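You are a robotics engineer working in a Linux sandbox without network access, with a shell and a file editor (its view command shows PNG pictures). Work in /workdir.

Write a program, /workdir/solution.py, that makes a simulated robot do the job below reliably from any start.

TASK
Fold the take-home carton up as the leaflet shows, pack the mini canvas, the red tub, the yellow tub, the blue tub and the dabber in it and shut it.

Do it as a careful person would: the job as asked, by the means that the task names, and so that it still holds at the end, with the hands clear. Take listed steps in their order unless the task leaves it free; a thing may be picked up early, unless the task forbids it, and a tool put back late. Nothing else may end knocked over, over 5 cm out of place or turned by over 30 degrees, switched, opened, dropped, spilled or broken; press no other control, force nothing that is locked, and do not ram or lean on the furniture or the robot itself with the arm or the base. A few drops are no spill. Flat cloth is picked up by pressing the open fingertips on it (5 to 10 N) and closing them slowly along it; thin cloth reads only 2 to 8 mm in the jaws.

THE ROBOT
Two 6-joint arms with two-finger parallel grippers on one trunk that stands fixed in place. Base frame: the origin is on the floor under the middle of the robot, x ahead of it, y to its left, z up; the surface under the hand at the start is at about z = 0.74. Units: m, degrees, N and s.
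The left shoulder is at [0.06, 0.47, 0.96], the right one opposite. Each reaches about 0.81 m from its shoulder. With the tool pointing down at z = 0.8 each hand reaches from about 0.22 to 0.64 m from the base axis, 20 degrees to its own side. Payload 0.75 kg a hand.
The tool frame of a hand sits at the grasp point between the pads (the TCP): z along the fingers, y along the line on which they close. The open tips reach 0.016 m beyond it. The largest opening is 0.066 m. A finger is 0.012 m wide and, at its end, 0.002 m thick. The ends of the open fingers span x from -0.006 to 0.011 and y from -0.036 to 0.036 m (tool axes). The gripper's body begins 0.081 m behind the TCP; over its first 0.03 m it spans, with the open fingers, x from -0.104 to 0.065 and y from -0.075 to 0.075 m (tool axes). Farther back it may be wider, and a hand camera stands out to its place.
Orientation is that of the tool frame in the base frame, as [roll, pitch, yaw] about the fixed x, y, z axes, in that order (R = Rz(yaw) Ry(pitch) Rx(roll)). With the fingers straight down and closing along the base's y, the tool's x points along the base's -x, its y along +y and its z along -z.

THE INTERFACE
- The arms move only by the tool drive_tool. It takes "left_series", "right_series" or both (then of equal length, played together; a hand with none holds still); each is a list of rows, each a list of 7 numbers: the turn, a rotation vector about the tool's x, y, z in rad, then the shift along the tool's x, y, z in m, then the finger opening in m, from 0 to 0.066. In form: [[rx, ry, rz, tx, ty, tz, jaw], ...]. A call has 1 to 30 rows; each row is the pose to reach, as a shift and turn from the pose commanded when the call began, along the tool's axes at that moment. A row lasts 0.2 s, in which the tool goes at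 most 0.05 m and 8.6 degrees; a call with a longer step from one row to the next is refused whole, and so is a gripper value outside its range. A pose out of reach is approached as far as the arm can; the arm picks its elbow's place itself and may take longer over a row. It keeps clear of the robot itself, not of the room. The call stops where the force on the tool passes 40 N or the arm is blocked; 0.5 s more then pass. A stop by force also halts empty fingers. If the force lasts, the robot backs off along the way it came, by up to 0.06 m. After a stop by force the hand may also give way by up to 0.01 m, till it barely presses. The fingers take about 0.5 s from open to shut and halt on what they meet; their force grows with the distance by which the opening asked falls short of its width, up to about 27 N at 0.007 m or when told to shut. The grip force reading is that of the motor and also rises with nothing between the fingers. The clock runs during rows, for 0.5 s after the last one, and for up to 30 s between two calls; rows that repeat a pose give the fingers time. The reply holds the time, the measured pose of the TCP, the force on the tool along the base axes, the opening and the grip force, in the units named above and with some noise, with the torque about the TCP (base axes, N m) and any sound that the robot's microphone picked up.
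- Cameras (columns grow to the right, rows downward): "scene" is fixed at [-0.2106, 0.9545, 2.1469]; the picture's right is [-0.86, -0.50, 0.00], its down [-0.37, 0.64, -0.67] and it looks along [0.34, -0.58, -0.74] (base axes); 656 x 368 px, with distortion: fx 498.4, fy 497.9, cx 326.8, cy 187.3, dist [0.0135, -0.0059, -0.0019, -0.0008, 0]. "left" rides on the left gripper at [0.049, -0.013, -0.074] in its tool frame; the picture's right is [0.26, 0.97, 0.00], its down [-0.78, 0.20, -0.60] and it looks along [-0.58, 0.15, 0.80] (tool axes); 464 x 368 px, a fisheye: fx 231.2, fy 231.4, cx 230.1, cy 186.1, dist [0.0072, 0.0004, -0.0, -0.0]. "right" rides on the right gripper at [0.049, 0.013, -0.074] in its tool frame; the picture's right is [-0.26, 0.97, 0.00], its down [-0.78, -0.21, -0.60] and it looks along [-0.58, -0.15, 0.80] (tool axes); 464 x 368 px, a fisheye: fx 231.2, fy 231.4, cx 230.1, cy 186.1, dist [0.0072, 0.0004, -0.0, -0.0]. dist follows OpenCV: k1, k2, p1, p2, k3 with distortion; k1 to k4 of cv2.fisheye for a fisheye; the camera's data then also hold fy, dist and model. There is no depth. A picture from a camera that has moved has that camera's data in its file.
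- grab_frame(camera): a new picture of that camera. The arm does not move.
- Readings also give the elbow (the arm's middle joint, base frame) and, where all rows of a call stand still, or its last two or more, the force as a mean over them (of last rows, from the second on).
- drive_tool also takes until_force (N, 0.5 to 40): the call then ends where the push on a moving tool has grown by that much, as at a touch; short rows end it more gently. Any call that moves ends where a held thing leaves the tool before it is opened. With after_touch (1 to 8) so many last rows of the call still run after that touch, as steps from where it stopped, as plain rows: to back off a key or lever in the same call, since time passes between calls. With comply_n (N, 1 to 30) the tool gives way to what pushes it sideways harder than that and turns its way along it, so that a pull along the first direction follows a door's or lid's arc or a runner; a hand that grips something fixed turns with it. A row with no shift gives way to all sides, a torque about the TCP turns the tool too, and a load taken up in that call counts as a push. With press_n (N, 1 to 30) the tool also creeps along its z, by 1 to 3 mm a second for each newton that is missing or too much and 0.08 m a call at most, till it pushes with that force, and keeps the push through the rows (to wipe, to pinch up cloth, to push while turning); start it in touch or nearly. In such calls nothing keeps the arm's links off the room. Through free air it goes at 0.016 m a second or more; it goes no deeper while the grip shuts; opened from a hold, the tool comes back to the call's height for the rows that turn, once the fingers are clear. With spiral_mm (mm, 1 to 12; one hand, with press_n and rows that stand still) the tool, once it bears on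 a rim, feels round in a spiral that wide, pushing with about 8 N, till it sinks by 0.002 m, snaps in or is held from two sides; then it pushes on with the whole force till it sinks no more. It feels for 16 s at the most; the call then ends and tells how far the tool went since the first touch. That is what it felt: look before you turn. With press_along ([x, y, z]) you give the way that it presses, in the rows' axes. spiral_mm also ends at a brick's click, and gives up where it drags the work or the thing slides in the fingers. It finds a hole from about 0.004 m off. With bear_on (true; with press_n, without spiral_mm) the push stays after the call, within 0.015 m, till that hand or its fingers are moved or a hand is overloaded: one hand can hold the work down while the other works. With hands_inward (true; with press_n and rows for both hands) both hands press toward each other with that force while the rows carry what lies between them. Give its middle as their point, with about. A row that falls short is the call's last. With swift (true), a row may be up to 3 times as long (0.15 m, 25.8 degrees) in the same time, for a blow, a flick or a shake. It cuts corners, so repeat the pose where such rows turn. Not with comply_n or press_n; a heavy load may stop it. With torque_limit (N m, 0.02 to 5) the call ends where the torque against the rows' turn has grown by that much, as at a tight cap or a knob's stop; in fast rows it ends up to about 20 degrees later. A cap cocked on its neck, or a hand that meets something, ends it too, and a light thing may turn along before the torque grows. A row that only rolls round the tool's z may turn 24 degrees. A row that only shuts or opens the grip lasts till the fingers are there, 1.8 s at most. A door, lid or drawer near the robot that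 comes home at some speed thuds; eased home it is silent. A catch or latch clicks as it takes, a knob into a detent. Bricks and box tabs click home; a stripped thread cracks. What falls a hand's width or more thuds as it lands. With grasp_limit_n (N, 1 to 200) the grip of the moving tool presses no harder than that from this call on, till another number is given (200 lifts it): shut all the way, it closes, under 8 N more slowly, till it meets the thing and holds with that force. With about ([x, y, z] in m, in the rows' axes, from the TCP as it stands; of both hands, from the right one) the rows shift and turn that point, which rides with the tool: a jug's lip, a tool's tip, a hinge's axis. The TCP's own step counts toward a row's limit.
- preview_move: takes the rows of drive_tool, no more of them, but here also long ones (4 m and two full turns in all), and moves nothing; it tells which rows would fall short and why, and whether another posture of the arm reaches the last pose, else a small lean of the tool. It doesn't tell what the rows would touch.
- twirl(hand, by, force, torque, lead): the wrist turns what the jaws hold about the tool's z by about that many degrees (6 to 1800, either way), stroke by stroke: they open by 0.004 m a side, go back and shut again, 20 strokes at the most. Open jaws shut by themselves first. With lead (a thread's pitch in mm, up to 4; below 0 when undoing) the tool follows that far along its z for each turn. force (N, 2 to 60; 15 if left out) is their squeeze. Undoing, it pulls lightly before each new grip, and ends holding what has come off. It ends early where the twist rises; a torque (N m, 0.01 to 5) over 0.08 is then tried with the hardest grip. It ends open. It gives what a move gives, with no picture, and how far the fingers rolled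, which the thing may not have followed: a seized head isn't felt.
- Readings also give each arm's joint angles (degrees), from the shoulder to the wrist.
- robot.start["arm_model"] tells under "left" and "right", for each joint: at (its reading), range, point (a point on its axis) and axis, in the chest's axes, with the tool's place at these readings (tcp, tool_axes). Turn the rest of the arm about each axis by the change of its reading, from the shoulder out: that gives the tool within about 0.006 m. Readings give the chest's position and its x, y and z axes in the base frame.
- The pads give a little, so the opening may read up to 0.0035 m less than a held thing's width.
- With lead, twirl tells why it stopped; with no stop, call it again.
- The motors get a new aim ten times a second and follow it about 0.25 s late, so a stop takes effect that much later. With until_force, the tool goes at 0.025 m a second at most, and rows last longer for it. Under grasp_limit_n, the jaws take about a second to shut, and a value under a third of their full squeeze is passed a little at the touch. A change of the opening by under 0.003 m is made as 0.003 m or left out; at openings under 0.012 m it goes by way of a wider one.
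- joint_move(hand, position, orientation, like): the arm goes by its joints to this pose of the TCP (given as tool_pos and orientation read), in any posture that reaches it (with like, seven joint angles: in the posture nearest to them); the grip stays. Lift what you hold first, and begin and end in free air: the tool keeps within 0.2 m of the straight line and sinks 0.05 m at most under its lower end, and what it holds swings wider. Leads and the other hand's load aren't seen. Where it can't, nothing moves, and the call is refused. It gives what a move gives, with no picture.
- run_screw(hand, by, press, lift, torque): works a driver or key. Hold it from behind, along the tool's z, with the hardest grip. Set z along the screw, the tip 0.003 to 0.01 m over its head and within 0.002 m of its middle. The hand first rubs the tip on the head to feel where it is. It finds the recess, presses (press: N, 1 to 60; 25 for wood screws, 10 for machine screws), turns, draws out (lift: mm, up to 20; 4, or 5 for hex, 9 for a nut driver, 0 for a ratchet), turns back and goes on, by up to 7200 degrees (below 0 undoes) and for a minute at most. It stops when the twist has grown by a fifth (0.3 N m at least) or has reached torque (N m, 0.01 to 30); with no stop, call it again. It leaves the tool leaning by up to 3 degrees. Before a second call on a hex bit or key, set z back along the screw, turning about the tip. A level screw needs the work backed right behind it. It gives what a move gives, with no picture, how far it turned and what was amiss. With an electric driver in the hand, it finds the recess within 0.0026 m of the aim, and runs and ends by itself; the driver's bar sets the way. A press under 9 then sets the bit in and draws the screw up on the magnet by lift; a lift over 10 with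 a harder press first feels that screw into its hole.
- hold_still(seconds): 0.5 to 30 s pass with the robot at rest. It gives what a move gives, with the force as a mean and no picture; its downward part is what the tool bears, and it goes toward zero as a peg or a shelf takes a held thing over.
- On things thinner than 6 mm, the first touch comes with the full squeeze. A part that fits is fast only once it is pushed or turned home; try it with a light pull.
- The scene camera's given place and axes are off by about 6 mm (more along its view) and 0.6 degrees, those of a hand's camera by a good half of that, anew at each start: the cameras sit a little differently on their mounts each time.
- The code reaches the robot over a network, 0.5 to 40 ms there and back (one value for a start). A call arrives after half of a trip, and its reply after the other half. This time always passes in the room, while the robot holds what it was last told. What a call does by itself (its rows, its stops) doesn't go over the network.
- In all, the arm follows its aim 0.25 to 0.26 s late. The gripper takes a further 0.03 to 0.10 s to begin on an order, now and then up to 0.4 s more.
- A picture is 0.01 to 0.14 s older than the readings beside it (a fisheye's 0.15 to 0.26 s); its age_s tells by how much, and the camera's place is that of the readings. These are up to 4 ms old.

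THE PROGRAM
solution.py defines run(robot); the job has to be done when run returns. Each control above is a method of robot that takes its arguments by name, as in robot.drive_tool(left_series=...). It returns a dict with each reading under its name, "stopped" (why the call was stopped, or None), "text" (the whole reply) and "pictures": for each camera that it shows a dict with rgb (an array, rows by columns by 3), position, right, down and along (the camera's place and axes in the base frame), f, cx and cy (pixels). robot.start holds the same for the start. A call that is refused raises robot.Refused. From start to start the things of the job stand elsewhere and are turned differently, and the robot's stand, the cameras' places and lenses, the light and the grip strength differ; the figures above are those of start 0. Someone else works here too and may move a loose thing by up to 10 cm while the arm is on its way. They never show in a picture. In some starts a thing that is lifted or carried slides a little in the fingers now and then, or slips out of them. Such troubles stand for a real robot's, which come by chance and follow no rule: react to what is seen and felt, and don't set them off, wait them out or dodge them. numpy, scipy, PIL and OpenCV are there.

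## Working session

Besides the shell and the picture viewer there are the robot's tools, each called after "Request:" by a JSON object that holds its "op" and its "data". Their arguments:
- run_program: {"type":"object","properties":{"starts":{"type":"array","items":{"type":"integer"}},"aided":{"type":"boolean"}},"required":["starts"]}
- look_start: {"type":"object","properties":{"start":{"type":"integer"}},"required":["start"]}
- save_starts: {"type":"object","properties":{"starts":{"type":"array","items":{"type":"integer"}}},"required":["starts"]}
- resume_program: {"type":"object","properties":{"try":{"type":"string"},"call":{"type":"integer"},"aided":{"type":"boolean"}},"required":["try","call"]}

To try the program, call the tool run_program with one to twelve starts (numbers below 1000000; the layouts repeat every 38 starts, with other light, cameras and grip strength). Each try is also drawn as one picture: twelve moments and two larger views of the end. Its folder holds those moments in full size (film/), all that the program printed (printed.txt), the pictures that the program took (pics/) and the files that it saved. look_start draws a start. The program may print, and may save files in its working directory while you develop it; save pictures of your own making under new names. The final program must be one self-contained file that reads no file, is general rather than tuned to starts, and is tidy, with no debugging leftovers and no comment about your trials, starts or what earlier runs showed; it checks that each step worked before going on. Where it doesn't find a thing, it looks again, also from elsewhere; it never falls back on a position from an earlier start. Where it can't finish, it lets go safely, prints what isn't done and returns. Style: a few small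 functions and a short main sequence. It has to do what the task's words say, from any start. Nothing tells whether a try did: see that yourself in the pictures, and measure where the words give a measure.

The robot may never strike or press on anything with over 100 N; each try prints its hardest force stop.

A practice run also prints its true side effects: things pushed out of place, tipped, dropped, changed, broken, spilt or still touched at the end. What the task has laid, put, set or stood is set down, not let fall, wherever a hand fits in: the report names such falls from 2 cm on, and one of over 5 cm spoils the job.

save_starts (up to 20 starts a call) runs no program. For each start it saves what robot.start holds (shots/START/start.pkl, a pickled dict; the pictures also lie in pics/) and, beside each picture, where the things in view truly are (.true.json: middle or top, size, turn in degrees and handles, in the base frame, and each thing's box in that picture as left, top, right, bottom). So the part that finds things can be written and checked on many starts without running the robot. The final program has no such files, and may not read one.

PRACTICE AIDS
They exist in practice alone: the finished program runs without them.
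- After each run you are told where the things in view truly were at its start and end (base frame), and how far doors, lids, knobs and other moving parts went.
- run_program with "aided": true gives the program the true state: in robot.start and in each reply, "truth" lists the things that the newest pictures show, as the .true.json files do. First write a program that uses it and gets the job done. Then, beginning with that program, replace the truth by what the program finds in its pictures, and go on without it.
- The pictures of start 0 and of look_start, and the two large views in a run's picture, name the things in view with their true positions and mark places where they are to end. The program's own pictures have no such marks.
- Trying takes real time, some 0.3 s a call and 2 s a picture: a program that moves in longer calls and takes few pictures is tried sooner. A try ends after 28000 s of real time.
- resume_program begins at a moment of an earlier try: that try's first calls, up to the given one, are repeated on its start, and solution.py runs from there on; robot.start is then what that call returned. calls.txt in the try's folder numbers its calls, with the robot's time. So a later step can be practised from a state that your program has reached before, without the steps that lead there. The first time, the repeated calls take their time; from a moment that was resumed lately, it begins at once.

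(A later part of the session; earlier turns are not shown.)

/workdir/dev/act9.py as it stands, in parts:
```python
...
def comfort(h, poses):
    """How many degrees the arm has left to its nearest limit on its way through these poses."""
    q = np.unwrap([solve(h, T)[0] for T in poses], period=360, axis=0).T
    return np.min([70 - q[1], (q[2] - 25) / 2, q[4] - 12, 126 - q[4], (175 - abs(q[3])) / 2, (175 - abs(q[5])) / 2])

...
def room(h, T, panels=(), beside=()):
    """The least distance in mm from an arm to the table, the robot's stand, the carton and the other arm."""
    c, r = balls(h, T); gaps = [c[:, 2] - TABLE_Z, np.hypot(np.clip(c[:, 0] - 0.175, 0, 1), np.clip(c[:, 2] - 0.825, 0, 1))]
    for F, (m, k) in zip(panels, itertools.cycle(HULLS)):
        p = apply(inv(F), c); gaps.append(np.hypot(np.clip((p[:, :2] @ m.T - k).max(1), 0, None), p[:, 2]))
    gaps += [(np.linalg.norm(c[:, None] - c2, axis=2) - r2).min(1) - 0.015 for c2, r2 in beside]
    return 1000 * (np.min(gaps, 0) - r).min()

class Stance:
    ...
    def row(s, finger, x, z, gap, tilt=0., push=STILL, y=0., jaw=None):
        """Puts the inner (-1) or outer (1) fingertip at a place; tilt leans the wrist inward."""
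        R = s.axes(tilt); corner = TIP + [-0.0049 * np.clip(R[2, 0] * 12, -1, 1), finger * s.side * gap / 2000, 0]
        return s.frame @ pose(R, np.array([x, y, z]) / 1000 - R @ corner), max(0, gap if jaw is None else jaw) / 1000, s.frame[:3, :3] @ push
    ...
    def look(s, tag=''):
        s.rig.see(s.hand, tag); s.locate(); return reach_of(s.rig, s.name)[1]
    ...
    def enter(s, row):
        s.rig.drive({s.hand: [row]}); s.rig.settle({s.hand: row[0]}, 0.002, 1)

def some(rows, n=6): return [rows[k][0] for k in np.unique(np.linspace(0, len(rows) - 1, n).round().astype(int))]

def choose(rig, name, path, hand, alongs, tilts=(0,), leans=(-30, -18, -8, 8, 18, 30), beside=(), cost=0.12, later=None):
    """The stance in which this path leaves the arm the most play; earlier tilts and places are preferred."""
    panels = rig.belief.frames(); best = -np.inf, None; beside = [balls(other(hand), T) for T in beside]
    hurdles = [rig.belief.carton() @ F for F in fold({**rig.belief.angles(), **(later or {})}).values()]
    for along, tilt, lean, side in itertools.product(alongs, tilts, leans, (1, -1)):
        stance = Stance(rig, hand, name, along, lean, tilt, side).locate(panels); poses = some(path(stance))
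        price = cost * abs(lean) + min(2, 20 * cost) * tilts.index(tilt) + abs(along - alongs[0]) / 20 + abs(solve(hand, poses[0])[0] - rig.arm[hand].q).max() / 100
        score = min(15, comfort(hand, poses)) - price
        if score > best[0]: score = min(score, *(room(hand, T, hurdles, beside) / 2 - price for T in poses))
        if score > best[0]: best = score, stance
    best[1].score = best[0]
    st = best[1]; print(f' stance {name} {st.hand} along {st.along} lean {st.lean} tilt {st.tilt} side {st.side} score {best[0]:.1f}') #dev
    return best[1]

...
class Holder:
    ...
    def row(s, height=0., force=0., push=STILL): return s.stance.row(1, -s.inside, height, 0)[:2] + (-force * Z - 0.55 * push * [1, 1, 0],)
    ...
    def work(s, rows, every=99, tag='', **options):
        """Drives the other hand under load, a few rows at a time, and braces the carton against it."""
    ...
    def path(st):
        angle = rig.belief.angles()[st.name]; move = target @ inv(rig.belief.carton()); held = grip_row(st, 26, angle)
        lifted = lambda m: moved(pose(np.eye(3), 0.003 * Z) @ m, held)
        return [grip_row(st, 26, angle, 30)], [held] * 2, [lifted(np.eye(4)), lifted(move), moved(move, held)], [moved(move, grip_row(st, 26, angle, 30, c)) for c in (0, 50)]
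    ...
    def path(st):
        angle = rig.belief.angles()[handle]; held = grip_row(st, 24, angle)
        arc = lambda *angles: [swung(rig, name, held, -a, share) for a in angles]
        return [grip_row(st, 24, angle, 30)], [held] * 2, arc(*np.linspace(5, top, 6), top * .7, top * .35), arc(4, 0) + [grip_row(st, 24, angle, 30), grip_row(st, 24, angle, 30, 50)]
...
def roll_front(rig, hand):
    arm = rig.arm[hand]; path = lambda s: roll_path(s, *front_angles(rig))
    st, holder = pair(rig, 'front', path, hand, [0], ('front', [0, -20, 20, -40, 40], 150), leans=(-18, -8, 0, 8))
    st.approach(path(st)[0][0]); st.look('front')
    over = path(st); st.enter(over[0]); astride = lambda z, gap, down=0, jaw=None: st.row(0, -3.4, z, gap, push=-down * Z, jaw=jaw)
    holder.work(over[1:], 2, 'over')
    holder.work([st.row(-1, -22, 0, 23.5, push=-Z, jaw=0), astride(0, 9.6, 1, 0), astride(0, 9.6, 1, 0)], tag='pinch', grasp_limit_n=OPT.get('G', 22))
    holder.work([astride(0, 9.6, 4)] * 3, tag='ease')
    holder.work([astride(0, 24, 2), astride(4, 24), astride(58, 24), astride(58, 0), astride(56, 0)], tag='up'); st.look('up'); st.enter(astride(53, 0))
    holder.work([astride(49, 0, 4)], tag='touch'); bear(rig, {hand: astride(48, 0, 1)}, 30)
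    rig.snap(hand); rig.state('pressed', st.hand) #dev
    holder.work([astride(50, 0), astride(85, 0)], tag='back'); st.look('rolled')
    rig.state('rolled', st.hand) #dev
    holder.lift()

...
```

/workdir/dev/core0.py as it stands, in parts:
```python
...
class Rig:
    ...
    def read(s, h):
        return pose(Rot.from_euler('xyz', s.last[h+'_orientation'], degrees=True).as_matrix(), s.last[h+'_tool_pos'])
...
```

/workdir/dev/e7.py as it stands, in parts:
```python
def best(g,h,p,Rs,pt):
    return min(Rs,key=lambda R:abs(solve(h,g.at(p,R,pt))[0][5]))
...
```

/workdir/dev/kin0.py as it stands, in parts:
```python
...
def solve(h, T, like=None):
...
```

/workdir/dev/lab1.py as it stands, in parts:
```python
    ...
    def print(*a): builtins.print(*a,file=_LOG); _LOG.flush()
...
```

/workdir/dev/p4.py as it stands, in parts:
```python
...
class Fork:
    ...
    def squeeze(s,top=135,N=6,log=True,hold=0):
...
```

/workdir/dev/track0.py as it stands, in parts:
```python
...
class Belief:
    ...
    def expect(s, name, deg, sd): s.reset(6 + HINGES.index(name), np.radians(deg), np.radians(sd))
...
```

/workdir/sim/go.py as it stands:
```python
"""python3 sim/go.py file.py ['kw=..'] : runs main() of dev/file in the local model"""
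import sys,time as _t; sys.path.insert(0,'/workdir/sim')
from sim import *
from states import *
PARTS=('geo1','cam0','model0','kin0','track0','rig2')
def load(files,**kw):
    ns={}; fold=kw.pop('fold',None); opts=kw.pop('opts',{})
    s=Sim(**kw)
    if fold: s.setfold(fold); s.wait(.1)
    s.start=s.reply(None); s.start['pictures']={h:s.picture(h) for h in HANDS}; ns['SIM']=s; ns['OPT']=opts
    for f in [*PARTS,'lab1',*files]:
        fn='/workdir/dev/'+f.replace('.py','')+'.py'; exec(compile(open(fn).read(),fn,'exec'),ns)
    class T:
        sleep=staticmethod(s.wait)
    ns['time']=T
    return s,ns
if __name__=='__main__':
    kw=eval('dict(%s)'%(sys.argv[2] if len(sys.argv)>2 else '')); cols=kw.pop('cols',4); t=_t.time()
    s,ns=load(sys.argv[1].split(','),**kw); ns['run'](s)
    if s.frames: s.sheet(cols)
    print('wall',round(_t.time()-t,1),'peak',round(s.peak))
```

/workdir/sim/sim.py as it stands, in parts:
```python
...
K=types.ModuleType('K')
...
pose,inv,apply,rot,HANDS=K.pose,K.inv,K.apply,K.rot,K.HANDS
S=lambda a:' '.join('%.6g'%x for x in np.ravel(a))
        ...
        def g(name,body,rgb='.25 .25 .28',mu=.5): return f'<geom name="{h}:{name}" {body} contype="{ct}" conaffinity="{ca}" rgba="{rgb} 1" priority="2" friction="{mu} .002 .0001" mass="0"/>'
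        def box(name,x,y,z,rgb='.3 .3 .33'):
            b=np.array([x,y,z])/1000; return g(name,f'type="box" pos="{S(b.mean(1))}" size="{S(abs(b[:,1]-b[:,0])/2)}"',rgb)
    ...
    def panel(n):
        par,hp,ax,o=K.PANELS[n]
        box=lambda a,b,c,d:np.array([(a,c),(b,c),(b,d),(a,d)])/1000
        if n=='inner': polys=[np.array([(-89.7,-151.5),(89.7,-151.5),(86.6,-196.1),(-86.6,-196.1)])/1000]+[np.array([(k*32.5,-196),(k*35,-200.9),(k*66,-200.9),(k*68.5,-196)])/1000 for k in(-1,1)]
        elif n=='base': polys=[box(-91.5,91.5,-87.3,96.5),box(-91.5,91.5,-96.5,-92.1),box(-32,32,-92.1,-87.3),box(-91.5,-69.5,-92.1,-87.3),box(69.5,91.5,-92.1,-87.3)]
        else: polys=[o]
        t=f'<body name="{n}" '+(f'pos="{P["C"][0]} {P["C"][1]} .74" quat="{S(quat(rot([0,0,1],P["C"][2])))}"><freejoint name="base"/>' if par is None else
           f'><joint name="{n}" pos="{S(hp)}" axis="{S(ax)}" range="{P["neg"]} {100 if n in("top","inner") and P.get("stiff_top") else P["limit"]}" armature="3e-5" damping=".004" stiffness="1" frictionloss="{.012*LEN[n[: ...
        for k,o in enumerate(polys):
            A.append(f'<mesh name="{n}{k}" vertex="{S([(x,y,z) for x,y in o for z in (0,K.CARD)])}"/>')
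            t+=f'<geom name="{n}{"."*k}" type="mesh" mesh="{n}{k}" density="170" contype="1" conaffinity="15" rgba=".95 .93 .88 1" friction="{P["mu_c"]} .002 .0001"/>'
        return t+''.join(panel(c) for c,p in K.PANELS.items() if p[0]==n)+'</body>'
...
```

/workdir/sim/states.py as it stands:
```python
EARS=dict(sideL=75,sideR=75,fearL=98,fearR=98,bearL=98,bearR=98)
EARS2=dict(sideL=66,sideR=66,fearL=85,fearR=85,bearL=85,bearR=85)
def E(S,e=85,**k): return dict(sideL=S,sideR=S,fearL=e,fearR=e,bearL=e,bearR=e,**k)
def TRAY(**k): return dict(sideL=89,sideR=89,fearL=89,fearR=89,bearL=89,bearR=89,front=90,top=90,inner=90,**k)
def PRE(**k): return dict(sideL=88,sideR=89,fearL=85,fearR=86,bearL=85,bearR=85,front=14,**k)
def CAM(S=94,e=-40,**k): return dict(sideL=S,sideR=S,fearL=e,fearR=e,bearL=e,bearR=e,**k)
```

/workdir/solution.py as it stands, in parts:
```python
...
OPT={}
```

```bash
cd /workdir && sed -i "s/    st.approach(path(st)\[0\]\[0\]); st.look('front')/    st.approach(path(st)[0]); st.look('front')/" dev/act9.py && python3 sim/go.py act9,i3 "C=(.40,-.06,0),off=1,edge=.2,cols=6,mu_f=.55,fold=PRE(),opts=dict(log=1,view=dict(az=0,el=5,at=(0,-90,40),width=.2,size=(220,180)))" | cut -c1-200 | tail -32
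```

```text
       r:p>inner[0,2,-1] 
#17 over t=13.8 | r [-6 -97 58] e[-1 -4 -3] F[-4 -9 5] gap 42.8/0 | hold 23 | top=21 inner=11 | [0.4, -0.059, 0.742] 0 0
       r:p>inner[1,5,0] front>fearL[0,3,0] front>fearR[0,3,0] 
#19 over t=14.9 | r [-5 -83 58] e[-0 2 4] F[-1 -5 -1] gap 44.0/1 | hold 23 | top=44 | [0.4, -0.059, 0.742] 0 0
       r:p>inner[0,2,-3] r:m>front[0,3,-2] front>fearL[0,3,0] front>fearR[0,3,0] 
#21 over t=16.2 | r [-5 -82 48] e[0 2 2] F[-2 -5 6] gap 36.5/1 | hold 23 | top=72 | [0.4, -0.058, 0.742] 0 0
       r:p>inner[0,2,-4] r:m>front[0,2,-1] front>fearL[0,1,0] front>fearR[0,2,0] top>fearL[0,0,-1] 
#23 over t=17.5 | r [-4 -81 36] e[-0 3 -1] F[-3 -4 12] gap 33.0/1 | hold 23 | top=94 inner=26 sideL=90 | [0.399, -0.058, 0.741] 0 0
       r:p>inner[0,0,-6] r:m>front[0,2,-1] front>fearL[0,1,0] front>fearR[0,1,0] top>fearL[0,-1,-5] top>fearR[0,0,-5] 
#25 over t=18.4 | r [-6 -83  6] e[-2 2 -8] F[-2 -2 7] gap 31.0/4 | hold 23 | front=88 top=89 inner=61 | [0.399, -0.058, 0.741] 0 0
       r:p>inner[-1,-4,0] r:m>front[0,3,-2] inner>fearL[0,-2,-2] inner>fearR[0,-2,-2] 
#27 over t=19.3 | r [-6 -82  6] e[-2 2 2] F[-3 -2 7] gap 30.9/3 | hold 23 | | [0.399, -0.059, 0.742] 0 0
       r:p>inner[0,-4,-1] r:m>front[0,3,-1] inner>fearL[0,-2,-1] inner>fearR[0,-2,-1] 
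#29 pinch t=20.4 | r [-6 -94  5] e[-1 1 1] F[2 4 -4] gap 8.2/22 | hold 22 | top=76 inner=105 | [0.4, -0.059, 0.742] 0 0
       r:p>inner[0,-22,8] r:m>front[0,22,-10] base>inner[0,4,1] front>fearL[0,1,0] front>fearR[0,1,0] inner>fearL[0,-9,0] inner>fearR[0,-9,0] 
#31 ease t=21.5 | r [-6 -93  5] e[-1 1 1] F[2 4 -2] gap 10.2/2 | hold 22 | top=80 inner=98 | [0.4, -0.059, 0.741] 0 0
       r:p>inner[1,-13,-6] base>inner[0,4,42] inner>fearL[0,-6,2] inner>fearR[0,-6,2] 
#33 up t=23.6 | r [-4 -94 63] e[0 -0 2] F[-1 -0 -1] gap 0.0/17 | hold 22 | top=70 inner=106 | [0.4, -0.059, 0.741] 0 0
       base>inner[0,-4,11] inner>fearL[0,-3,0] inner>fearR[0,-3,0] 
 see right up 0.64 err [-0.7 -1.6  1.1] [ 3.5  0.7 -3.2] off by [-0.3 -0.  -0.2]
#37 touch t=25.2 | r [-3 -95 54] e[0 -1 1] F[-3 -3 10] gap 0.0/17 | hold 22 | | [0.399, -0.059, 0.741] 0 0
       r:m>top[1,1,-10] base>inner[0,-4,17] inner>fearL[0,-2,0] inner>fearR[0,-2,0] 
  bears 20.1 reads [-5. -4. 28.]
#41 pressed t=27.3 | r [-3 -95 54] e[1 -2 1] F[-5 -4 28] gap 0.0/17 | | [0.399, -0.059, 0.741] 0 0
       l:p>base[1,-1,-18] r:m>top[2,2,-23] base>inner[0,-5,24] inner>fearL[0,-2,0] inner>fearR[0,-2,0] 
#43 back t=28.4 | r [-3 -94 89] e[1 -1 0] F[-0 1 -6] gap 0.0/17 | hold 22 | | [0.399, -0.059, 0.742] 0 0
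       base>inner[0,-4,11] inner>fearL[0,-3,0] inner>fearR[0,-3,0] 
 see right rolled 0.63 err [-0.7 -1.5  1. ] [ 3.1  0.5 -3.4] off by [-0.1  0.  -0.2]
#44 rolled t=28.7 | r [-3 -95 89] e[1 -1 0] F[-0 1 -6] gap 0.0/17 | | [0.399, -0.059, 0.742] 0 0
       l:p>base[3,-5,-28] base>inner[0,-4,11] inner>fearL[0,-3,0] inner>fearR[0,-3,0] 
== mark 45 end
wall 36.8 peak 28
```

```bash
cd /workdir && python3 - <<'E'
p='sim/sim.py'; s=open(p).read()
s=s.replace("+[np.array([(k*32.5,-196),(k*35,-200.9),(k*66,-200.9),(k*68.5,-196)])/1000 for k in(-1,1)]","+[box(-67,-35,-200.9,-190),box(35,67,-200.9,-190)]")
s=s.replace("""            t+=f'<geom name="{n}{"."*k}" type="mesh" mesh="{n}{k}" density""","""            shape=f'type="box" pos="{S(o.mean(0))} {K.CARD/2}" size="{S(np.ptp(o,axis=0)/2)} {K.CARD/2}"' if n=='base' or n=='inner' and k else f'type="mesh" mesh="{n}{k}"'
            t+=f'<geom name="{n}{"."*k}" {shape} density""")
open(p,'w').write(s)
E
GREP='pinch|ease|up t|pressed|rolled t|click|Error' W=170 python3 sim/batch.py act9,i3 "C=(.40,-.06,0),off=1,edge=.2,fold=PRE()" "mu_f=.55" "mu_f=.9" "mu_f=.55,mu_c=.9,seed=1" "mu_f=.9,mu_c=.9,seed=2" "mu_f=.55,seed=3,fold=E(84,82,front=10)" "mu_f=.7,mu_c=.3,seed=4,fold=E(95,98,front=10)"
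```

```text
--0 mu_f=.55: t=30 at [ 0.401 -0.061] 0 peak 29 front=89 top=70 inner=106 sideL=89 fearL=90 bearL=85 sideR=90 fearR=90 bearR=85
   #29 pinch t=20.4 | r [-7 -93  5] e[-1 -1 1] F[3 3 -4] gap 8.0/22 | hold 24 | top=68 inner=112 | [0.401, -0.061, 0.741] 0 0
   #31 ease t=21.5 | r [-6 -92  5] e[-0 0 1] F[2 4 -2] gap 10.9/5 | hold 24 | inner=107 | [0.401, -0.061, 0.741] 0 0
   #33 up t=23.6 | r [-6 -92 63] e[0 0 2] F[-1 -0 -1] gap 0.0/17 | hold 24 | top=70 | [0.401, -0.061, 0.741] 0 0
   #41 pressed t=27.3 | r [-5 -94 54] e[0 -1 2] F[-5 -4 28] gap 0.0/17 | | [0.401, -0.061, 0.741] 0 0
   #44 rolled t=28.7 | r [-4 -94 89] e[1 -1 0] F[-0 1 -6] gap 0.0/17 | | [0.401, -0.061, 0.741] 0 0
--1 mu_f=.9: t=30 at [ 0.401 -0.06 ] 0 peak 29 front=89 top=70 inner=107 sideL=89 fearL=90 bearL=85 sideR=90 fearR=90 bearR=85
   #29 pinch t=20.4 | r [-5 -94  5] e[1 -1 1] F[3 4 -5] gap 8.0/22 | hold 24 | top=68 inner=112 | [0.401, -0.06, 0.741] 0 0
   #31 ease t=21.5 | r [-5 -93  5] e[1 0 1] F[3 4 -2] gap 10.6/4 | hold 24 | inner=108 | [0.401, -0.06, 0.741] 0 0
   #33 up t=23.6 | r [-5 -94 63] e[1 -0 2] F[-1 -0 -1] gap 0.0/17 | hold 24 | | [0.401, -0.06, 0.741] 0 0
   #41 pressed t=27.3 | r [-5 -95 54] e[-0 -1 2] F[-6 -4 28] gap 0.0/17 | top=70 | [0.401, -0.06, 0.741] 0 0
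   #44 rolled t=28.7 | r [-4 -94 89] e[1 -1 0] F[-0 1 -6] gap 0.0/17 | | [0.401, -0.06, 0.741] 0 0
--2 mu_f=.55,mu_c=.9,seed=1: t=31 at [ 0.4  -0.06] 0 peak 29 front=89 top=72 inner=100 sideL=90 fearL=90 bearL=85 sideR=90 fearR=90 bearR=85
   #29 pinch t=20.4 | r [-6 -90  6] e[-2 3 1] F[3 5 -4] gap 14.2/22 | hold 24 | top=72 inner=101 | [0.4, -0.06, 0.741] 0 0
   #31 ease t=21.5 | r [-6 -91  5] e[-1 2 1] F[2 4 -1] gap 13.0/13 | hold 24 | inner=104 | [0.4, -0.06, 0.741] 0 0
   #33 up t=23.6 | r [-4 -93 63] e[0 -0 2] F[-1 -0 -1] gap 0.0/17 | hold 24 | | [0.4, -0.06, 0.741] 0 0
   #42 pressed t=28.0 | r [-5 -94 54] e[-0 -1 2] F[-5 -4 28] gap 0.0/17 | | [0.4, -0.06, 0.741] 0 0
   #45 rolled t=29.4 | r [-4 -94 89] e[1 -1 0] F[-0 1 -6] gap 0.0/17 | | [0.4, -0.06, 0.741] 0 0
--3 mu_f=.9,mu_c=.9,seed=2: t=30 at [ 0.401 -0.064] 0 peak 28 front=89 top=70 inner=106 sideL=90 fearL=90 bearL=85 sideR=90 fearR=90 bearR=85
   #29 pinch t=20.4 | r [-8 -86  6] e[-3 6 2] F[2 5 -4] gap 11.6/22 | hold 24 | top=70 inner=106 | [0.401, -0.062, 0.741] 0 0
   #31 ease t=21.5 | r [-8 -86  6] e[-3 5 2] F[2 5 -1] gap 11.0/5 | hold 24 | | [0.401, -0.062, 0.741] 0 0
   #33 up t=23.6 | r [-5 -89 62] e[0 -0 2] F[-1 -0 -1] gap 0.0/17 | hold 22 | | [0.401, -0.064, 0.741] 0 0
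   #41 pressed t=27.3 | r [-5 -94 54] e[0 -1 2] F[-3 -3 28] gap 0.0/17 | | [0.401, -0.064, 0.741] 0 0
   #44 rolled t=28.7 | r [-4 -93 90] e[1 -0 0] F[0 0 -6] gap 0.0/17 | | [0.401, -0.064, 0.741] 0 0
--4 mu_f=.55,seed=3,fold=E(84,82,front=10): t=31 at [ 0.401 -0.06 ] 0 peak 28 front=90 top=90 inner=90 sideL=90 fearL=90 bearL=82 sideR=90 fearR=90 bearR=82
   #30 pinch t=21.1 | r [-7 -94  5] e[-1 -1 1] F[3 4 -4] gap 8.1/22 | hold 24 | top=75 inner=106 | [0.401, -0.06, 0.741] 0 0
   #32 ease t=22.2 | r [-7 -94  5] e[-0 -0 1] F[3 4 -1] gap 9.7/0 | hold 24 | top=80 inner=100 | [0.401, -0.06, 0.741] 0 0
   #34 up t=24.3 | r [-6 -93 62] e[0 -0 2] F[-1 -0 -1] gap 0.0/17 | hold 24 | inner=98 | [0.401, -0.06, 0.741] 0 0
      !! 37 sound: a click
   #42 pressed t=28.0 | r [-5 -93 52] e[0 0 1] F[-5 -3 28] gap 0.0/17 | | [0.401, -0.06, 0.741] 0 0
   #45 rolled t=29.4 | r [-5 -93 89] e[0 -0 0] F[-0 1 -6] gap 0.0/17 | | [0.401, -0.06, 0.741] 0 0
--5 mu_f=.7,mu_c=.3,seed=4,fold=E(95,98,front=10): t=32 at [ 0.398 -0.062] -0 peak 29 front=46 top=36 inner=61 sideL=92 fearL=98 bearL=98 sideR=92 fearR=95 bearR=98
   #30 pinch t=21.1 | r [-5 -94  5] e[0 -0 1] F[3 4 -5] gap 7.9/22 | hold 24 | front=90 top=66 inner=115 | [0.401, -0.06, 0.741] 0 0
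   #32 ease t=22.2 | r [-5 -92  5] e[0 1 0] F[3 4 -2] gap 10.3/3 | hold 24 | inner=113 | [0.401, -0.06, 0.741] 0 0
   #34 up t=24.3 | r [-4 -95 54] e[-2 -4 -6] F[-2 -1 -6] gap 10.0/22 | hold 23 | front=86 top=48 inner=100 | [0.399, -0.062, 0.743] -1 1
   #43 pressed t=28.7 | r [-6 -93 52] e[0 0 0] F[-2 -3 28] gap 0.0/17 | top=45 | [0.399, -0.062, 0.741] 0 0
   #46 rolled t=30.1 | r [-6 -92 89] e[-0 1 1] F[0 0 -6] gap 0.0/17 | | [0.399, -0.062, 0.741] 0 0
```

```bash
cd /workdir && grep -h -E '^#[0-9]+ (grip|pinch|rock) ' runs/031_start*/log.txt runs/030_start*/log.txt | sed -E 's/.* (grip|pinch|rock) .*gap ([0-9.]+\/[0-9]+).*/\1 \2/' | sort | uniq -c | sort -k2,2 -k3,3n | head -50; ls runs | tail -22
```

```text
      1 grip 2.3/11
      2 grip 2.4/13
      1 pinch 8.6/15
      1 pinch 20.6/15
      1 rock 2.3/11
      1 rock 2.4/12
      1 rock 2.4/13
027_start11
027_start15
027_start8
028_start11
028_start15
028_start18
028_start8
029_start10
029_start11
029_start14
029_start15
029_start18
029_start8
030_start11
030_start15
030_start18
030_start8
031_start1
031_start10
031_start15
031_start18
031_start8
```

```bash
cd /workdir && python3 - <<'E'
p='dev/act9.py'; s=open(p).read()
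a=s.index("    holder.work([st.row(-1, -22, 0, 23.5"); b=s.index("    holder.work([astride(0, 24, 2)")
s=s[:a]+'''    squeeze = lambda jaw: holder.work([st.row(1, 1.4, 0, max(9.6, arm.gap * 1000 - 3), push=-2 * Z, jaw=jaw)] * 2, tag=f'jaw {jaw:.1f}', grasp_limit_n=200)
    holder.work([st.row(1, 1.4, 0, jaw, push=-2 * Z) for jaw in (25, 20, 16)], tag='pinch')
    while arm.gap > 0.0091 and arm.jaw > 0.002: squeeze(arm.jaw * 1000 - 3.1)
    tight = min(8.6, arm.gap * 1000)
    for more in OPT.get('wig', (0.4, -2.8, 0.4)): squeeze(tight + more)
'''+s[b:]
s=s.replace("holder.work([astride(0, 24, 2), astride(4, 24), astride(58, 24), astride(58, 0), astride(56, 0)], tag='up'); st.look('up'); st.enter(astride(53, 0))","holder.work([astride(0, 14, 2), astride(0, 24, 2), astride(4, 24), astride(66, 24)], tag='up'); st.look('up'); st.enter(astride(58, 0))")
open(p,'w').write(s)
E
GREP='pinch|jaw|up t|pressed|click|Error' W=130 python3 sim/batch.py act9,i3 "C=(.40,-.06,0),off=1,edge=.2,fold=PRE()" "mu_f=.55" "mu_f=.9" "mu_f=.55,mu_c=.9,seed=1" "mu_f=.9,mu_c=.9,seed=2" "mu_f=.55,seed=3,fold=E(84,82,front=10)" "mu_f=.7,mu_c=.3,seed=4,fold=E(95,98,front=10)" | sed -E 's/ \| hold [0-9]+//; s/ e\[[^]]*\]//; s/\| \[0.*//'
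```

```text
--0 mu_f=.55: t=36 at [ 0.401 -0.06 ] 0 peak 28 front=90 top=90 inner=90 sideL=90 fearL=90 bearL=85 sideR=90 fearR=90 bearR=85
   #29 pinch t=20.4 | r [-6 -89  5] F[3 4 -4] gap 18.3/9 | top=79 inner=88 
   #31 jaw 12.9 t=21.3 | r [-6 -90  5] F[3 4 -4] gap 16.1/12 | top=75 inner=95 
   #33 jaw 9.8 t=22.2 | r [-6 -91  5] F[3 4 -4] gap 13.2/13 | top=71 inner=103 
   #35 jaw 6.7 t=23.1 | r [-7 -94  5] F[2 3 -3] gap 8.6/7 | top=78 
   #37 jaw 9.0 t=24.0 | r [-7 -93  5] F[3 4 -4] gap 9.1/0 | top=80 inner=100 
   #39 jaw 5.8 t=25.3 | r [-7 -94  5] F[2 3 -3] gap 8.4/10 | 
      !! 40 sound: a click
   #41 jaw 9.0 t=26.6 | r [-6 -94  5] F[2 3 -3] gap 9.0/0 | top=90 inner=90 
   #43 up t=29.1 | r [-5 -94 70] F[-0 1 -6] gap 24.0/0 | 
   #51 pressed t=32.8 | r [-4 -93 52] F[-4 -3 28] gap 0.0/17 | 
--1 mu_f=.9: t=37 at [ 0.401 -0.06 ] 0 peak 28 front=90 top=90 inner=90 sideL=90 fearL=90 bearL=85 sideR=90 fearR=90 bearR=85
   #29 pinch t=20.4 | r [-6 -89  5] F[3 5 -4] gap 17.9/7 | top=78 inner=91 
   #31 jaw 12.9 t=21.3 | r [-6 -89  5] F[3 4 -4] gap 16.4/13 | top=76 inner=95 
   #33 jaw 9.8 t=22.2 | r [-6 -91  5] F[3 4 -4] gap 13.6/14 | top=71 inner=102 
   #35 jaw 6.7 t=23.1 | r [-6 -93  5] F[3 4 -4] gap 10.2/14 | top=70 inner=108 
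   #37 jaw 3.6 t=24.0 | r [-5 -94  5] F[3 4 -4] gap 8.2/18 | top=78 inner=104 
   #39 jaw 8.6 t=25.3 | r [-5 -94  5] F[3 4 -4] gap 8.7/0 | top=80 inner=101 
      !! 40 sound: a click
   #41 jaw 5.4 t=26.6 | r [-5 -94  5] F[3 4 -4] gap 8.4/12 | top=90 inner=91 
   #43 jaw 8.6 t=27.9 | r [-5 -94  5] F[3 4 -4] gap 8.7/0 | 
   #45 up t=30.4 | r [-5 -94 70] F[-0 1 -6] gap 24.0/0 | 
   #53 pressed t=34.1 | r [-4 -94 52] F[-4 -3 28] gap 0.0/17 | 
--2 mu_f=.55,mu_c=.9,seed=1: t=37 at [ 0.401 -0.06 ] 0 peak 28 front=90 top=90 inner=90 sideL=90 fearL=90 bearL=85 sideR=90 fearR=90 bearR=85
   #29 pinch t=20.4 | r [-6 -88  5] F[3 5 -4] gap 18.5/10 | top=80 inner=88 
   #31 jaw 12.9 t=21.3 | r [-6 -89  5] F[2 4 -4] gap 17.0/16 | top=77 inner=93 
   #33 jaw 9.8 t=22.2 | r [-6 -90  5] F[2 4 -4] gap 14.4/18 | top=72 inner=100 
   #35 jaw 6.7 t=23.1 | r [-6 -92  5] F[2 4 -4] gap 10.6/15 | top=70 inner=108 
   #37 jaw 3.6 t=24.0 | r [-6 -93  5] F[2 4 -4] gap 8.1/18 | top=75 
   #39 jaw 8.5 t=25.3 | r [-6 -93  5] F[2 4 -4] gap 8.9/2 | top=79 inner=102 
   #41 jaw 5.3 t=26.6 | r [-7 -93  5] F[2 3 -3] gap 8.4/12 | 
   #43 jaw 8.5 t=27.9 | r [-7 -93  5] F[2 4 -3] gap 8.8/1 | top=80 
      !! 44 sound: a click
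   #45 up t=30.4 | r [-5 -94 71] F[-0 1 -6] gap 24.0/0 | front=90 top=90 inner=90 
   #53 pressed t=34.1 | r [-4 -93 52] F[-4 -3 28] gap 0.0/17 | 
--3 mu_f=.9,mu_c=.9,seed=2: t=37 at [ 0.401 -0.062] 0 peak 26 front=89 top=70 inner=105 sideL=89 fearL=90 bearL=85 sideR=89 fearR=90 bearR=85
   #29 pinch t=20.4 | r [-9 -83  6] F[3 6 -4] gap 18.9/11 | top=68 inner=98 
   #31 jaw 12.9 t=21.3 | r [-9 -84  6] F[2 5 -3] gap 15.5/10 | top=72 
   #33 jaw 9.8 t=22.2 | r [-9 -85  6] F[3 6 -4] gap 14.1/16 | inner=101 
   #35 jaw 6.7 t=23.1 | r [-8 -86  6] F[2 5 -3] gap 11.3/18 | top=70 inner=107 
   #37 jaw 3.6 t=24.0 | r [-8 -87  6] F[2 5 -3] gap 8.1/17 | front=89 inner=112 
   #39 jaw 8.5 t=25.3 | r [-8 -87  6] F[2 5 -3] gap 8.8/1 | top=72 inner=108 
   #41 jaw 5.3 t=26.6 | r [-8 -87  6] F[2 5 -3] gap 8.3/12 | top=75 inner=106 
   #43 jaw 8.5 t=27.9 | r [-8 -87  6] F[2 5 -3] gap 8.8/1 | top=77 inner=103 
   #45 up t=30.4 | r [-5 -91 71] F[-0 1 -6] gap 24.0/0 | top=70 inner=106 
   #53 pressed t=34.1 | r [-6 -107  27] F[1 -1 12] gap 0.0/16 | 
--4 mu_f=.55,seed=3,fold=E(84,82,front=10): t=36 at [ 0.401 -0.06 ] 0 peak 28 front=90 top=90 inner=90 sideL=90 fearL=90 bearL=82 sideR=90 fearR=90 bearR=82
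   #30 pinch t=21.1 | r [-7 -89  5] F[3 4 -4] gap 18.4/9 | top=80 inner=88 
   #32 jaw 12.9 t=22.0 | r [-8 -90  5] F[2 4 -3] gap 16.1/12 | top=75 inner=95 
   #34 jaw 9.8 t=22.9 | r [-8 -91  5] F[3 4 -4] gap 13.1/13 | top=71 inner=104 
   #36 jaw 6.7 t=23.8 | r [-7 -94  5] F[2 3 -3] gap 8.4/6 | top=79 inner=102 
      !! 37 sound: a click
   #38 jaw 8.8 t=24.7 | r [-7 -93  5] F[2 3 -3] gap 8.9/0 | front=90 top=90 inner=90 
   #40 jaw 5.6 t=26.0 | r [-7 -94  5] F[2 3 -3] gap 8.4/11 | 
   #42 jaw 8.8 t=27.3 | r [-7 -94  5] F[2 3 -3] gap 8.9/0 | 
   #44 up t=29.8 | r [-6 -94 70] F[-0 1 -6] gap 24.0/0 | 
   #52 pressed t=33.5 | r [-4 -93 52] F[-4 -2 28] gap 0.0/17 | 
--5 mu_f=.7,mu_c=.3,seed=4,fold=E(95,98,front=10): t=37 at [ 0.397 -0.063] -1 peak 28 front=46 top=36 inner=61 sideL=92 fearL=101 bearL=98 sideR=92 fearR=98 bearR=98
   #30 pinch t=21.1 | r [-5 -88  5] F[3 5 -4] gap 17.7/7 | front=89 top=62 inner=106 
   #32 jaw 12.9 t=22.0 | r [-5 -90  5] F[3 4 -4] gap 14.9/8 | top=65 
   #34 jaw 9.8 t=22.9 | r [-5 -92  5] F[3 4 -4] gap 11.4/6 | inner=110 
   #36 jaw 6.7 t=23.8 | r [-5 -93  5] F[3 4 -4] gap 8.3/6 | inner=115 
   #38 jaw 8.7 t=25.1 | r [-5 -93  5] F[3 4 -4] gap 9.3/2 | 
   #40 jaw 5.5 t=26.4 | r [-5 -93  5] F[3 4 -4] gap 8.2/10 | 
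   #42 jaw 8.7 t=27.7 | r [-5 -93  5] F[3 4 -4] gap 9.4/3 | 
   #44 up t=30.2 | r [1 -92 70] F[-0 0 -6] gap 24.0/0 | front=47 top=37 inner=62 fearL=97 sideR=92 fearR=95 
   #53 pressed t=34.6 | r [-5 -93 52] F[-2 -2 28] gap 0.0/17 | fearL=102 
```

```bash
cd /workdir && cat > sim/feas.py <<'E'
"""python3 sim/feas.py files 'state' 'op expr' [xs] [ys]: stance scores over carton places"""
import sys,io,os,contextlib; sys.path.insert(0,'/workdir/sim')
os.environ['OMP_NUM_THREADS']=os.environ['OPENBLAS_NUM_THREADS']='1'
from multiprocessing import Pool
from go import *
XS=eval(os.environ.get('XS','(.35,.38,.41,.44,.47)')); YS=eval(os.environ.get('YS','(-.2,-.16,-.12,-.08,-.04)'))
def one(a):
    st,op=a.split(';'); st=eval(st)
    with contextlib.redirect_stdout(io.StringIO()):
        s,ns=load(sys.argv[1].split(','),opts=dict(score=1)); g=ns['Lab'](ns['Counted'](s)); ns['g']=g; out=[]
        for x in XS:
            row=[]
            for y in YS:
                B=g.belief=ns['Belief'](pose(np.eye(3),[x,y,.74]))
                for n,v in st.items(): B.expect(n,v,1)
                try: eval(op,ns)
                except ns['Scored'] as e: row.append('/'.join(f'{v:3.0f}' for v in e.args))
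            out.append(f'  x {x:.2f}  '+'   '.join(row))
    return a+'\n'+'\n'.join(out)
if __name__=='__main__':
    print('y',YS)
    with Pool(2) as p:
        for r in p.imap(one,sys.argv[2:]): print(r,flush=True)
E
time YS='(-.14,-.11,-.08,-.05,-.02)' XS='(.36,.39,.42,.45)' python3 sim/feas.py act9 \
"{};tip_up(g,'sideR','sideL','right',[-30,-50,-10],('sideR',[75,55],-16))" \
"{};tip_up(g,'sideR','sideL','left',[50,70],('sideR',[-75,-55],-16))" \
"dict(sideR=12);scoop(g,'sideR','right',[-60,-40],('sideR',[40,20,60,0],91))" \
"dict(sideR=50);lay(g,'sideR','right',[-40,-60],148,('sideR',[40,20,60,0],91))" \
"dict(sideR=92,fearR=-40,bearR=-40);rock(g,'sideL','sideR','right',[-55,-35],('sideL',[75,55],-16))" \
"dict(sideR=92,fearR=-40,bearR=-40,sideL=12);scoop(g,'sideL','right',[-20,-40,-60,0],('sideL',[20,40,0,60],105))" \
"dict(sideR=92,fearR=-40,bearR=-40,sideL=50);lay(g,'sideL','right',[-40,-60],148,('sideL',[40,20,60,0],91))" \
"CAM();fold_ear(g,'fearR','right')" "CAM();fold_ear(g,'bearR','left')" "CAM();fold_ear(g,'fearL','right')" "CAM();fold_ear(g,'bearL','left')" \
"E(92);rock(g,'front','sideL','left',[45,20],('front',[0,20,-20],-22),35,.3)" "PRE();roll_front(g,'right')"
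```

```text
y (-0.14, -0.11, -0.08, -0.05, -0.02)
{};tip_up(g,'sideR','sideL','right',[-30,-50,-10],('sideR',[75,55],-16))
  x 0.36   -2/  8    -2/ 13    -2/ 12    -2/ 14    -2/ 14
  x 0.39    9/  5     9/  8     9/ 13     9/ 13     9/ 14
  x 0.42   14/  2    14/  4    14/  8    14/ 12    14/ 13
  x 0.45   14/ -2    14/  2    14/  3    14/  8    13/ 11
{};tip_up(g,'sideR','sideL','left',[50,70],('sideR',[-75,-55],-16))
  x 0.36   -8/ 14    -3/ 14    -2/ 14    -2/ 14    -2/ 14
  x 0.39   -6/ 14    -1/ 14     7/ 14     9/ 14     9/ 14
  x 0.42   -8/ 14    -3/ 14     2/ 14     9/ 14    13/ 13
  x 0.45   -9/ 14    -8/ 14    -1/ 14     5/ 13    11/ 13
dict(sideR=12);scoop(g,'sideR','right',[-60,-40],('sideR',[40,20,60,0],91))
  x 0.36   14/ 12    14/ 13     9/ 14     9/ 14   -11/ 14
  x 0.39   14/ 11    14/ 12    11/ 13     8/ 14     5/ 14
  x 0.42   12/ 10     9/ 12     6/ 13     2/ 14    -2/ 14
  x 0.45    6/  6     2/ 11    -1/ 12    -6/ 13   -10/ 13
dict(sideR=50);lay(g,'sideR','right',[-40,-60],148,('sideR',[40,20,60,0],91))
  x 0.36    9/ 11     9/ 12    -1/ 13     2/ 14   -21/ 14
  x 0.39    9/ 11    10/ 12     7/ 12     3/ 14     1/ 14
  x 0.42   11/ 10     6/ 12     6/ 12     5/ 14     1/ 14
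  x 0.45    7/  6     5/ 11     3/ 12    -1/ 13    -6/ 14
dict(sideR=92,fearR=-40,bearR=-40);rock(g,'sideL','sideR','right',[-55,-35],('sideL',[75,55],-16))
  x 0.36   12/ 12    13/ 13     1/ 13     1/ 13     5/ 13
  x 0.39    9/ 12    -1/ 14     2/ 14     5/ 14     5/ 14
  x 0.42    9/ 13    12/ 14     0/ 14     4/ 14     5/ 14
  x 0.45   12/ 13    12/ 14    11/ 14     3/ 14     5/ 14
dict(sideR=92,fearR=-40,bearR=-40,sideL=12);scoop(g,'sideL','right',[-20,-40,-60,0],('sideL',[20,40,0,60],105))
  x 0.36   -2/ 10    -3/ 11    -4/ 12    -3/ 11    -3/ 11
  x 0.39    3/  8     5/ 11     5/ 12     2/ 12     4/ 13
  x 0.42   11/  7     9/ 10    -9/ 11    -1/ 12     3/ 13
  x 0.45   13/  5    11/  8    10/ 10     7/ 11    -1/ 12
dict(sideR=92,fearR=-40,bearR=-40,sideL=50);lay(g,'sideL','right',[-40,-60],148,('sideL',[40,20,60,0],91))
  x 0.36    7/ 11     5/ 12     1/ 13     1/ 14   -22/ 14
  x 0.39   10/ 11     9/ 12     7/ 12     1/ 14     1/ 14
  x 0.42   10/ 10     4/ 12     7/ 12     8/ 14     3/ 14
  x 0.45   10/  6    10/ 11     5/ 12     9/ 13     9/ 14
CAM();fold_ear(g,'fearR','right')
  x 0.36   13/  9    13/ 11    13/ 12    12/ 13    10/ 14
  x 0.39   13/  6    11/ 10    11/ 11     9/ 12     8/ 13
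  x 0.42   10/  3     9/  6     9/ 10     7/ 11     4/ 12
  x 0.45    8/ -4     6/  2     3/  6     0/  9    -4/ 11
CAM();fold_ear(g,'bearR','left')
  x 0.36   -7/ 14    -4/ 14    -1/ 14     0/ 14     0/ 14
  x 0.39  -10/ 13    -7/ 14    -5/ 14    -4/ 14     6/ 14
  x 0.42  -10/ 13   -10/ 13   -10/ 14    -5/ 14    -1/ 14
  x 0.45  -10/ 13   -10/ 13   -10/ 11   -10/ 11   -10/ 12
CAM();fold_ear(g,'fearL','right')
  x 0.36    4/ 12     1/ 12   -10/ 13   -10/ 14   -11/ 14
  x 0.39    6/ 12     1/ 13     3/ 13    -9/ 14   -10/ 14
  x 0.42    9/ 11     4/ 14     3/ 14    -5/ 14    -5/ 14
  x 0.45    9/ 11     9/ 13     6/ 14     7/ 14    -1/ 14
CAM();fold_ear(g,'bearL','left')
  x 0.36  -11/ 14   -11/ 14   -11/ 14   -11/ 13   -11/ 14
  x 0.39   -9/ 14    -9/ 14    -9/ 14    -9/ 14    -9/ 14
  x 0.42   -7/ 14    -5/ 14    -5/ 14    -5/ 14    -5/ 14
  x 0.45   -5/ 14    -4/ 14    -4/ 14    -1/ 14    -1/ 14
E(92);rock(g,'front','sideL','left',[45,20],('front',[0,20,-20],-22),35,.3)
  x 0.36    5/ 15     8/ 15     8/ 15     8/ 15     8/ 15
  x 0.39    0/ 15     8/ 15     9/ 15    11/ 15    10/ 15
  x 0.42   -9/ 14     6/ 15    11/ 15    11/ 15    11/ 15
  x 0.45   -9/ 14    -0/ 15     9/ 15    11/ 15    12/ 15
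PRE();roll_front(g,'right')
  x 0.36   14/ 10     7/ 11    -2/ 11    -5/ 11   -15/ 11
  x 0.39   14/  9     7/ 11    -2/ 11    -5/ 11   -14/ 11
  x 0.42   14/  7    12/  9     7/ 11    -2/ 11    -5/ 11
  x 0.45   14/  6    13/  8     7/  9     7/ 11    -2/ 11
real	1m55.339s
user	3m19.604s
sys	0m2.446s
```

```bash
cd /workdir && python3 - <<'E'
p='dev/act9.py'; s=open(p).read()
s=s.replace("""side {st.side} score {best[0]:.1f}') #dev
""","""side {st.side} score {best[0]:.1f} comfort {comfort(hand, some(path(st))):.0f} room {min(room(hand, T, hurdles, beside) for T in some(path(st))):.0f}', *([[round(room(hand, T, *k)) for T in some(path(st))] for k in ((), (hurdles,), ((), beside))] + [solve(hand, T)[0].round().astype(int).tolist() for T in some(path(st), 2)] if best[0] < 0 else [])) #dev
""")
open(p,'w').write(s)
E
cat > scratch/why.py <<'E'
import sys,io,contextlib; sys.path.insert(0,'/workdir/sim')
from go import *
s,ns=load(sys.argv[1].split(','),opts=dict(score=1)); g=ns['Lab'](ns['Counted'](s)); ns['g']=g
for a in sys.argv[2:]:
    xy,st,op=a.split(';'); B=g.belief=ns['Belief'](pose(np.eye(3),[*eval(xy),.74]))
    for n,v in eval(st).items(): B.expect(n,v,1)
    out=io.StringIO()
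    with contextlib.redirect_stdout(out):
        try: eval(op,ns)
        except ns['Scored'] as e: pass
    print(a); print('\n'.join(out.getvalue().split('\n')[-3:-1]))
E
python3 scratch/why.py act9 ".40,-.08;CAM();fold_ear(g,'bearR','left')" ".40,-.08;CAM();fold_ear(g,'bearL','left')" ".40,-.08;CAM();fold_ear(g,'fearL','right')" ".40,-.12;CAM();fold_ear(g,'bearL','right')" ".39,-.12;CAM();fold_ear(g,'bearR','right')" ".40,-.06;PRE();roll_front(g,'right')"
```

```text
.40,-.08;CAM();fold_ear(g,'bearR','left')
 stance sideR left along 93.3 lean -42 tilt 0 side -1 score -7.0 comfort 6 room 5 [44, 42, 39, 38, 38, 40] [44, 42, 39, 38, 36, 30] [44, 42, 39, 38, 23, 5] [-32, 64, 47, -45, 53, -99] [-39, 58, 61, -49, 44, -97]
 stance sideR right along -55.98 lean 0 tilt 0 side 1 score 14.1 comfort 20 room 33
.40,-.08;CAM();fold_ear(g,'bearL','left')
 stance sideL left along 93.3 lean 42 tilt 0 side 1 score -7.6 comfort 10 room 5 [7, 26, 39, 38, 38, 40] [7, 26, 39, 38, 36, 30] [7, 26, 39, 38, 23, 5] [-58, 31, 118, -107, 22, -47] [-54, 39, 101, -82, 23, -70]
 stance sideL right along -55.98 lean 0 tilt 0 side -1 score 13.9 comfort 17 room 33
.40,-.08;CAM();fold_ear(g,'fearL','right')
 stance sideL right along -93.3 lean -8 tilt -8 side -1 score 3.2 comfort 8 room 15
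 stance sideL left along 74.64 lean 15 tilt 0 side 1 score 12.8 comfort 18 room 33
.40,-.12;CAM();fold_ear(g,'bearL','right')
 stance sideL right along 93.3 lean -8 tilt -15 side 1 score -28.8 comfort 22 room -55 [6, 16, 34, 41, 50, 37] [6, 16, 34, 37, 36, 37] [-8, -26, -47, -47, -43, -55] [72, 37, 92, -18, 39, -6] [63, 34, 99, -17, 34, -14]
 stance sideL left along -37.32 lean 15 tilt 12 side -1 score -25.4 comfort -10 room -44 [67] [24] [-44] [-63, 80, 11, -18, 81, 27]
.39,-.12;CAM();fold_ear(g,'bearR','right')
 stance sideR right along 93.3 lean -18 tilt -15 side 1 score -12.3 comfort -9 room -17 [83, 81, 75, 72, 73, 80] [63, 63, 51, 44, 31, 30] [-17, 7, 2, 6, 5, -15] [45, 78, 11, -3, 113, 132] [45, 79, 11, -3, 113, 132]
 stance sideR left along -55.98 lean 0 tilt 0 side 1 score -9.7 comfort -9 room -17 [83] [33] [-17] [-58, 79, 11, 0, 90, 32]
.40,-.06;PRE();roll_front(g,'right')
 stance front right along 0 lean -18 tilt 0 side -1 score -1.9 comfort 20 room 2 [33, 92, 57, 72, 108, 76] [33, 73, 36, 48, 60, 29] [33, 92, 57, 72, 13, 2] [12, 40, 104, 47, 60, -28] [39, 50, 73, 12, 72, 34]
 stance front left along -40 lean 0 tilt 15 side -1 score 10.8 comfort 21 room 28
```

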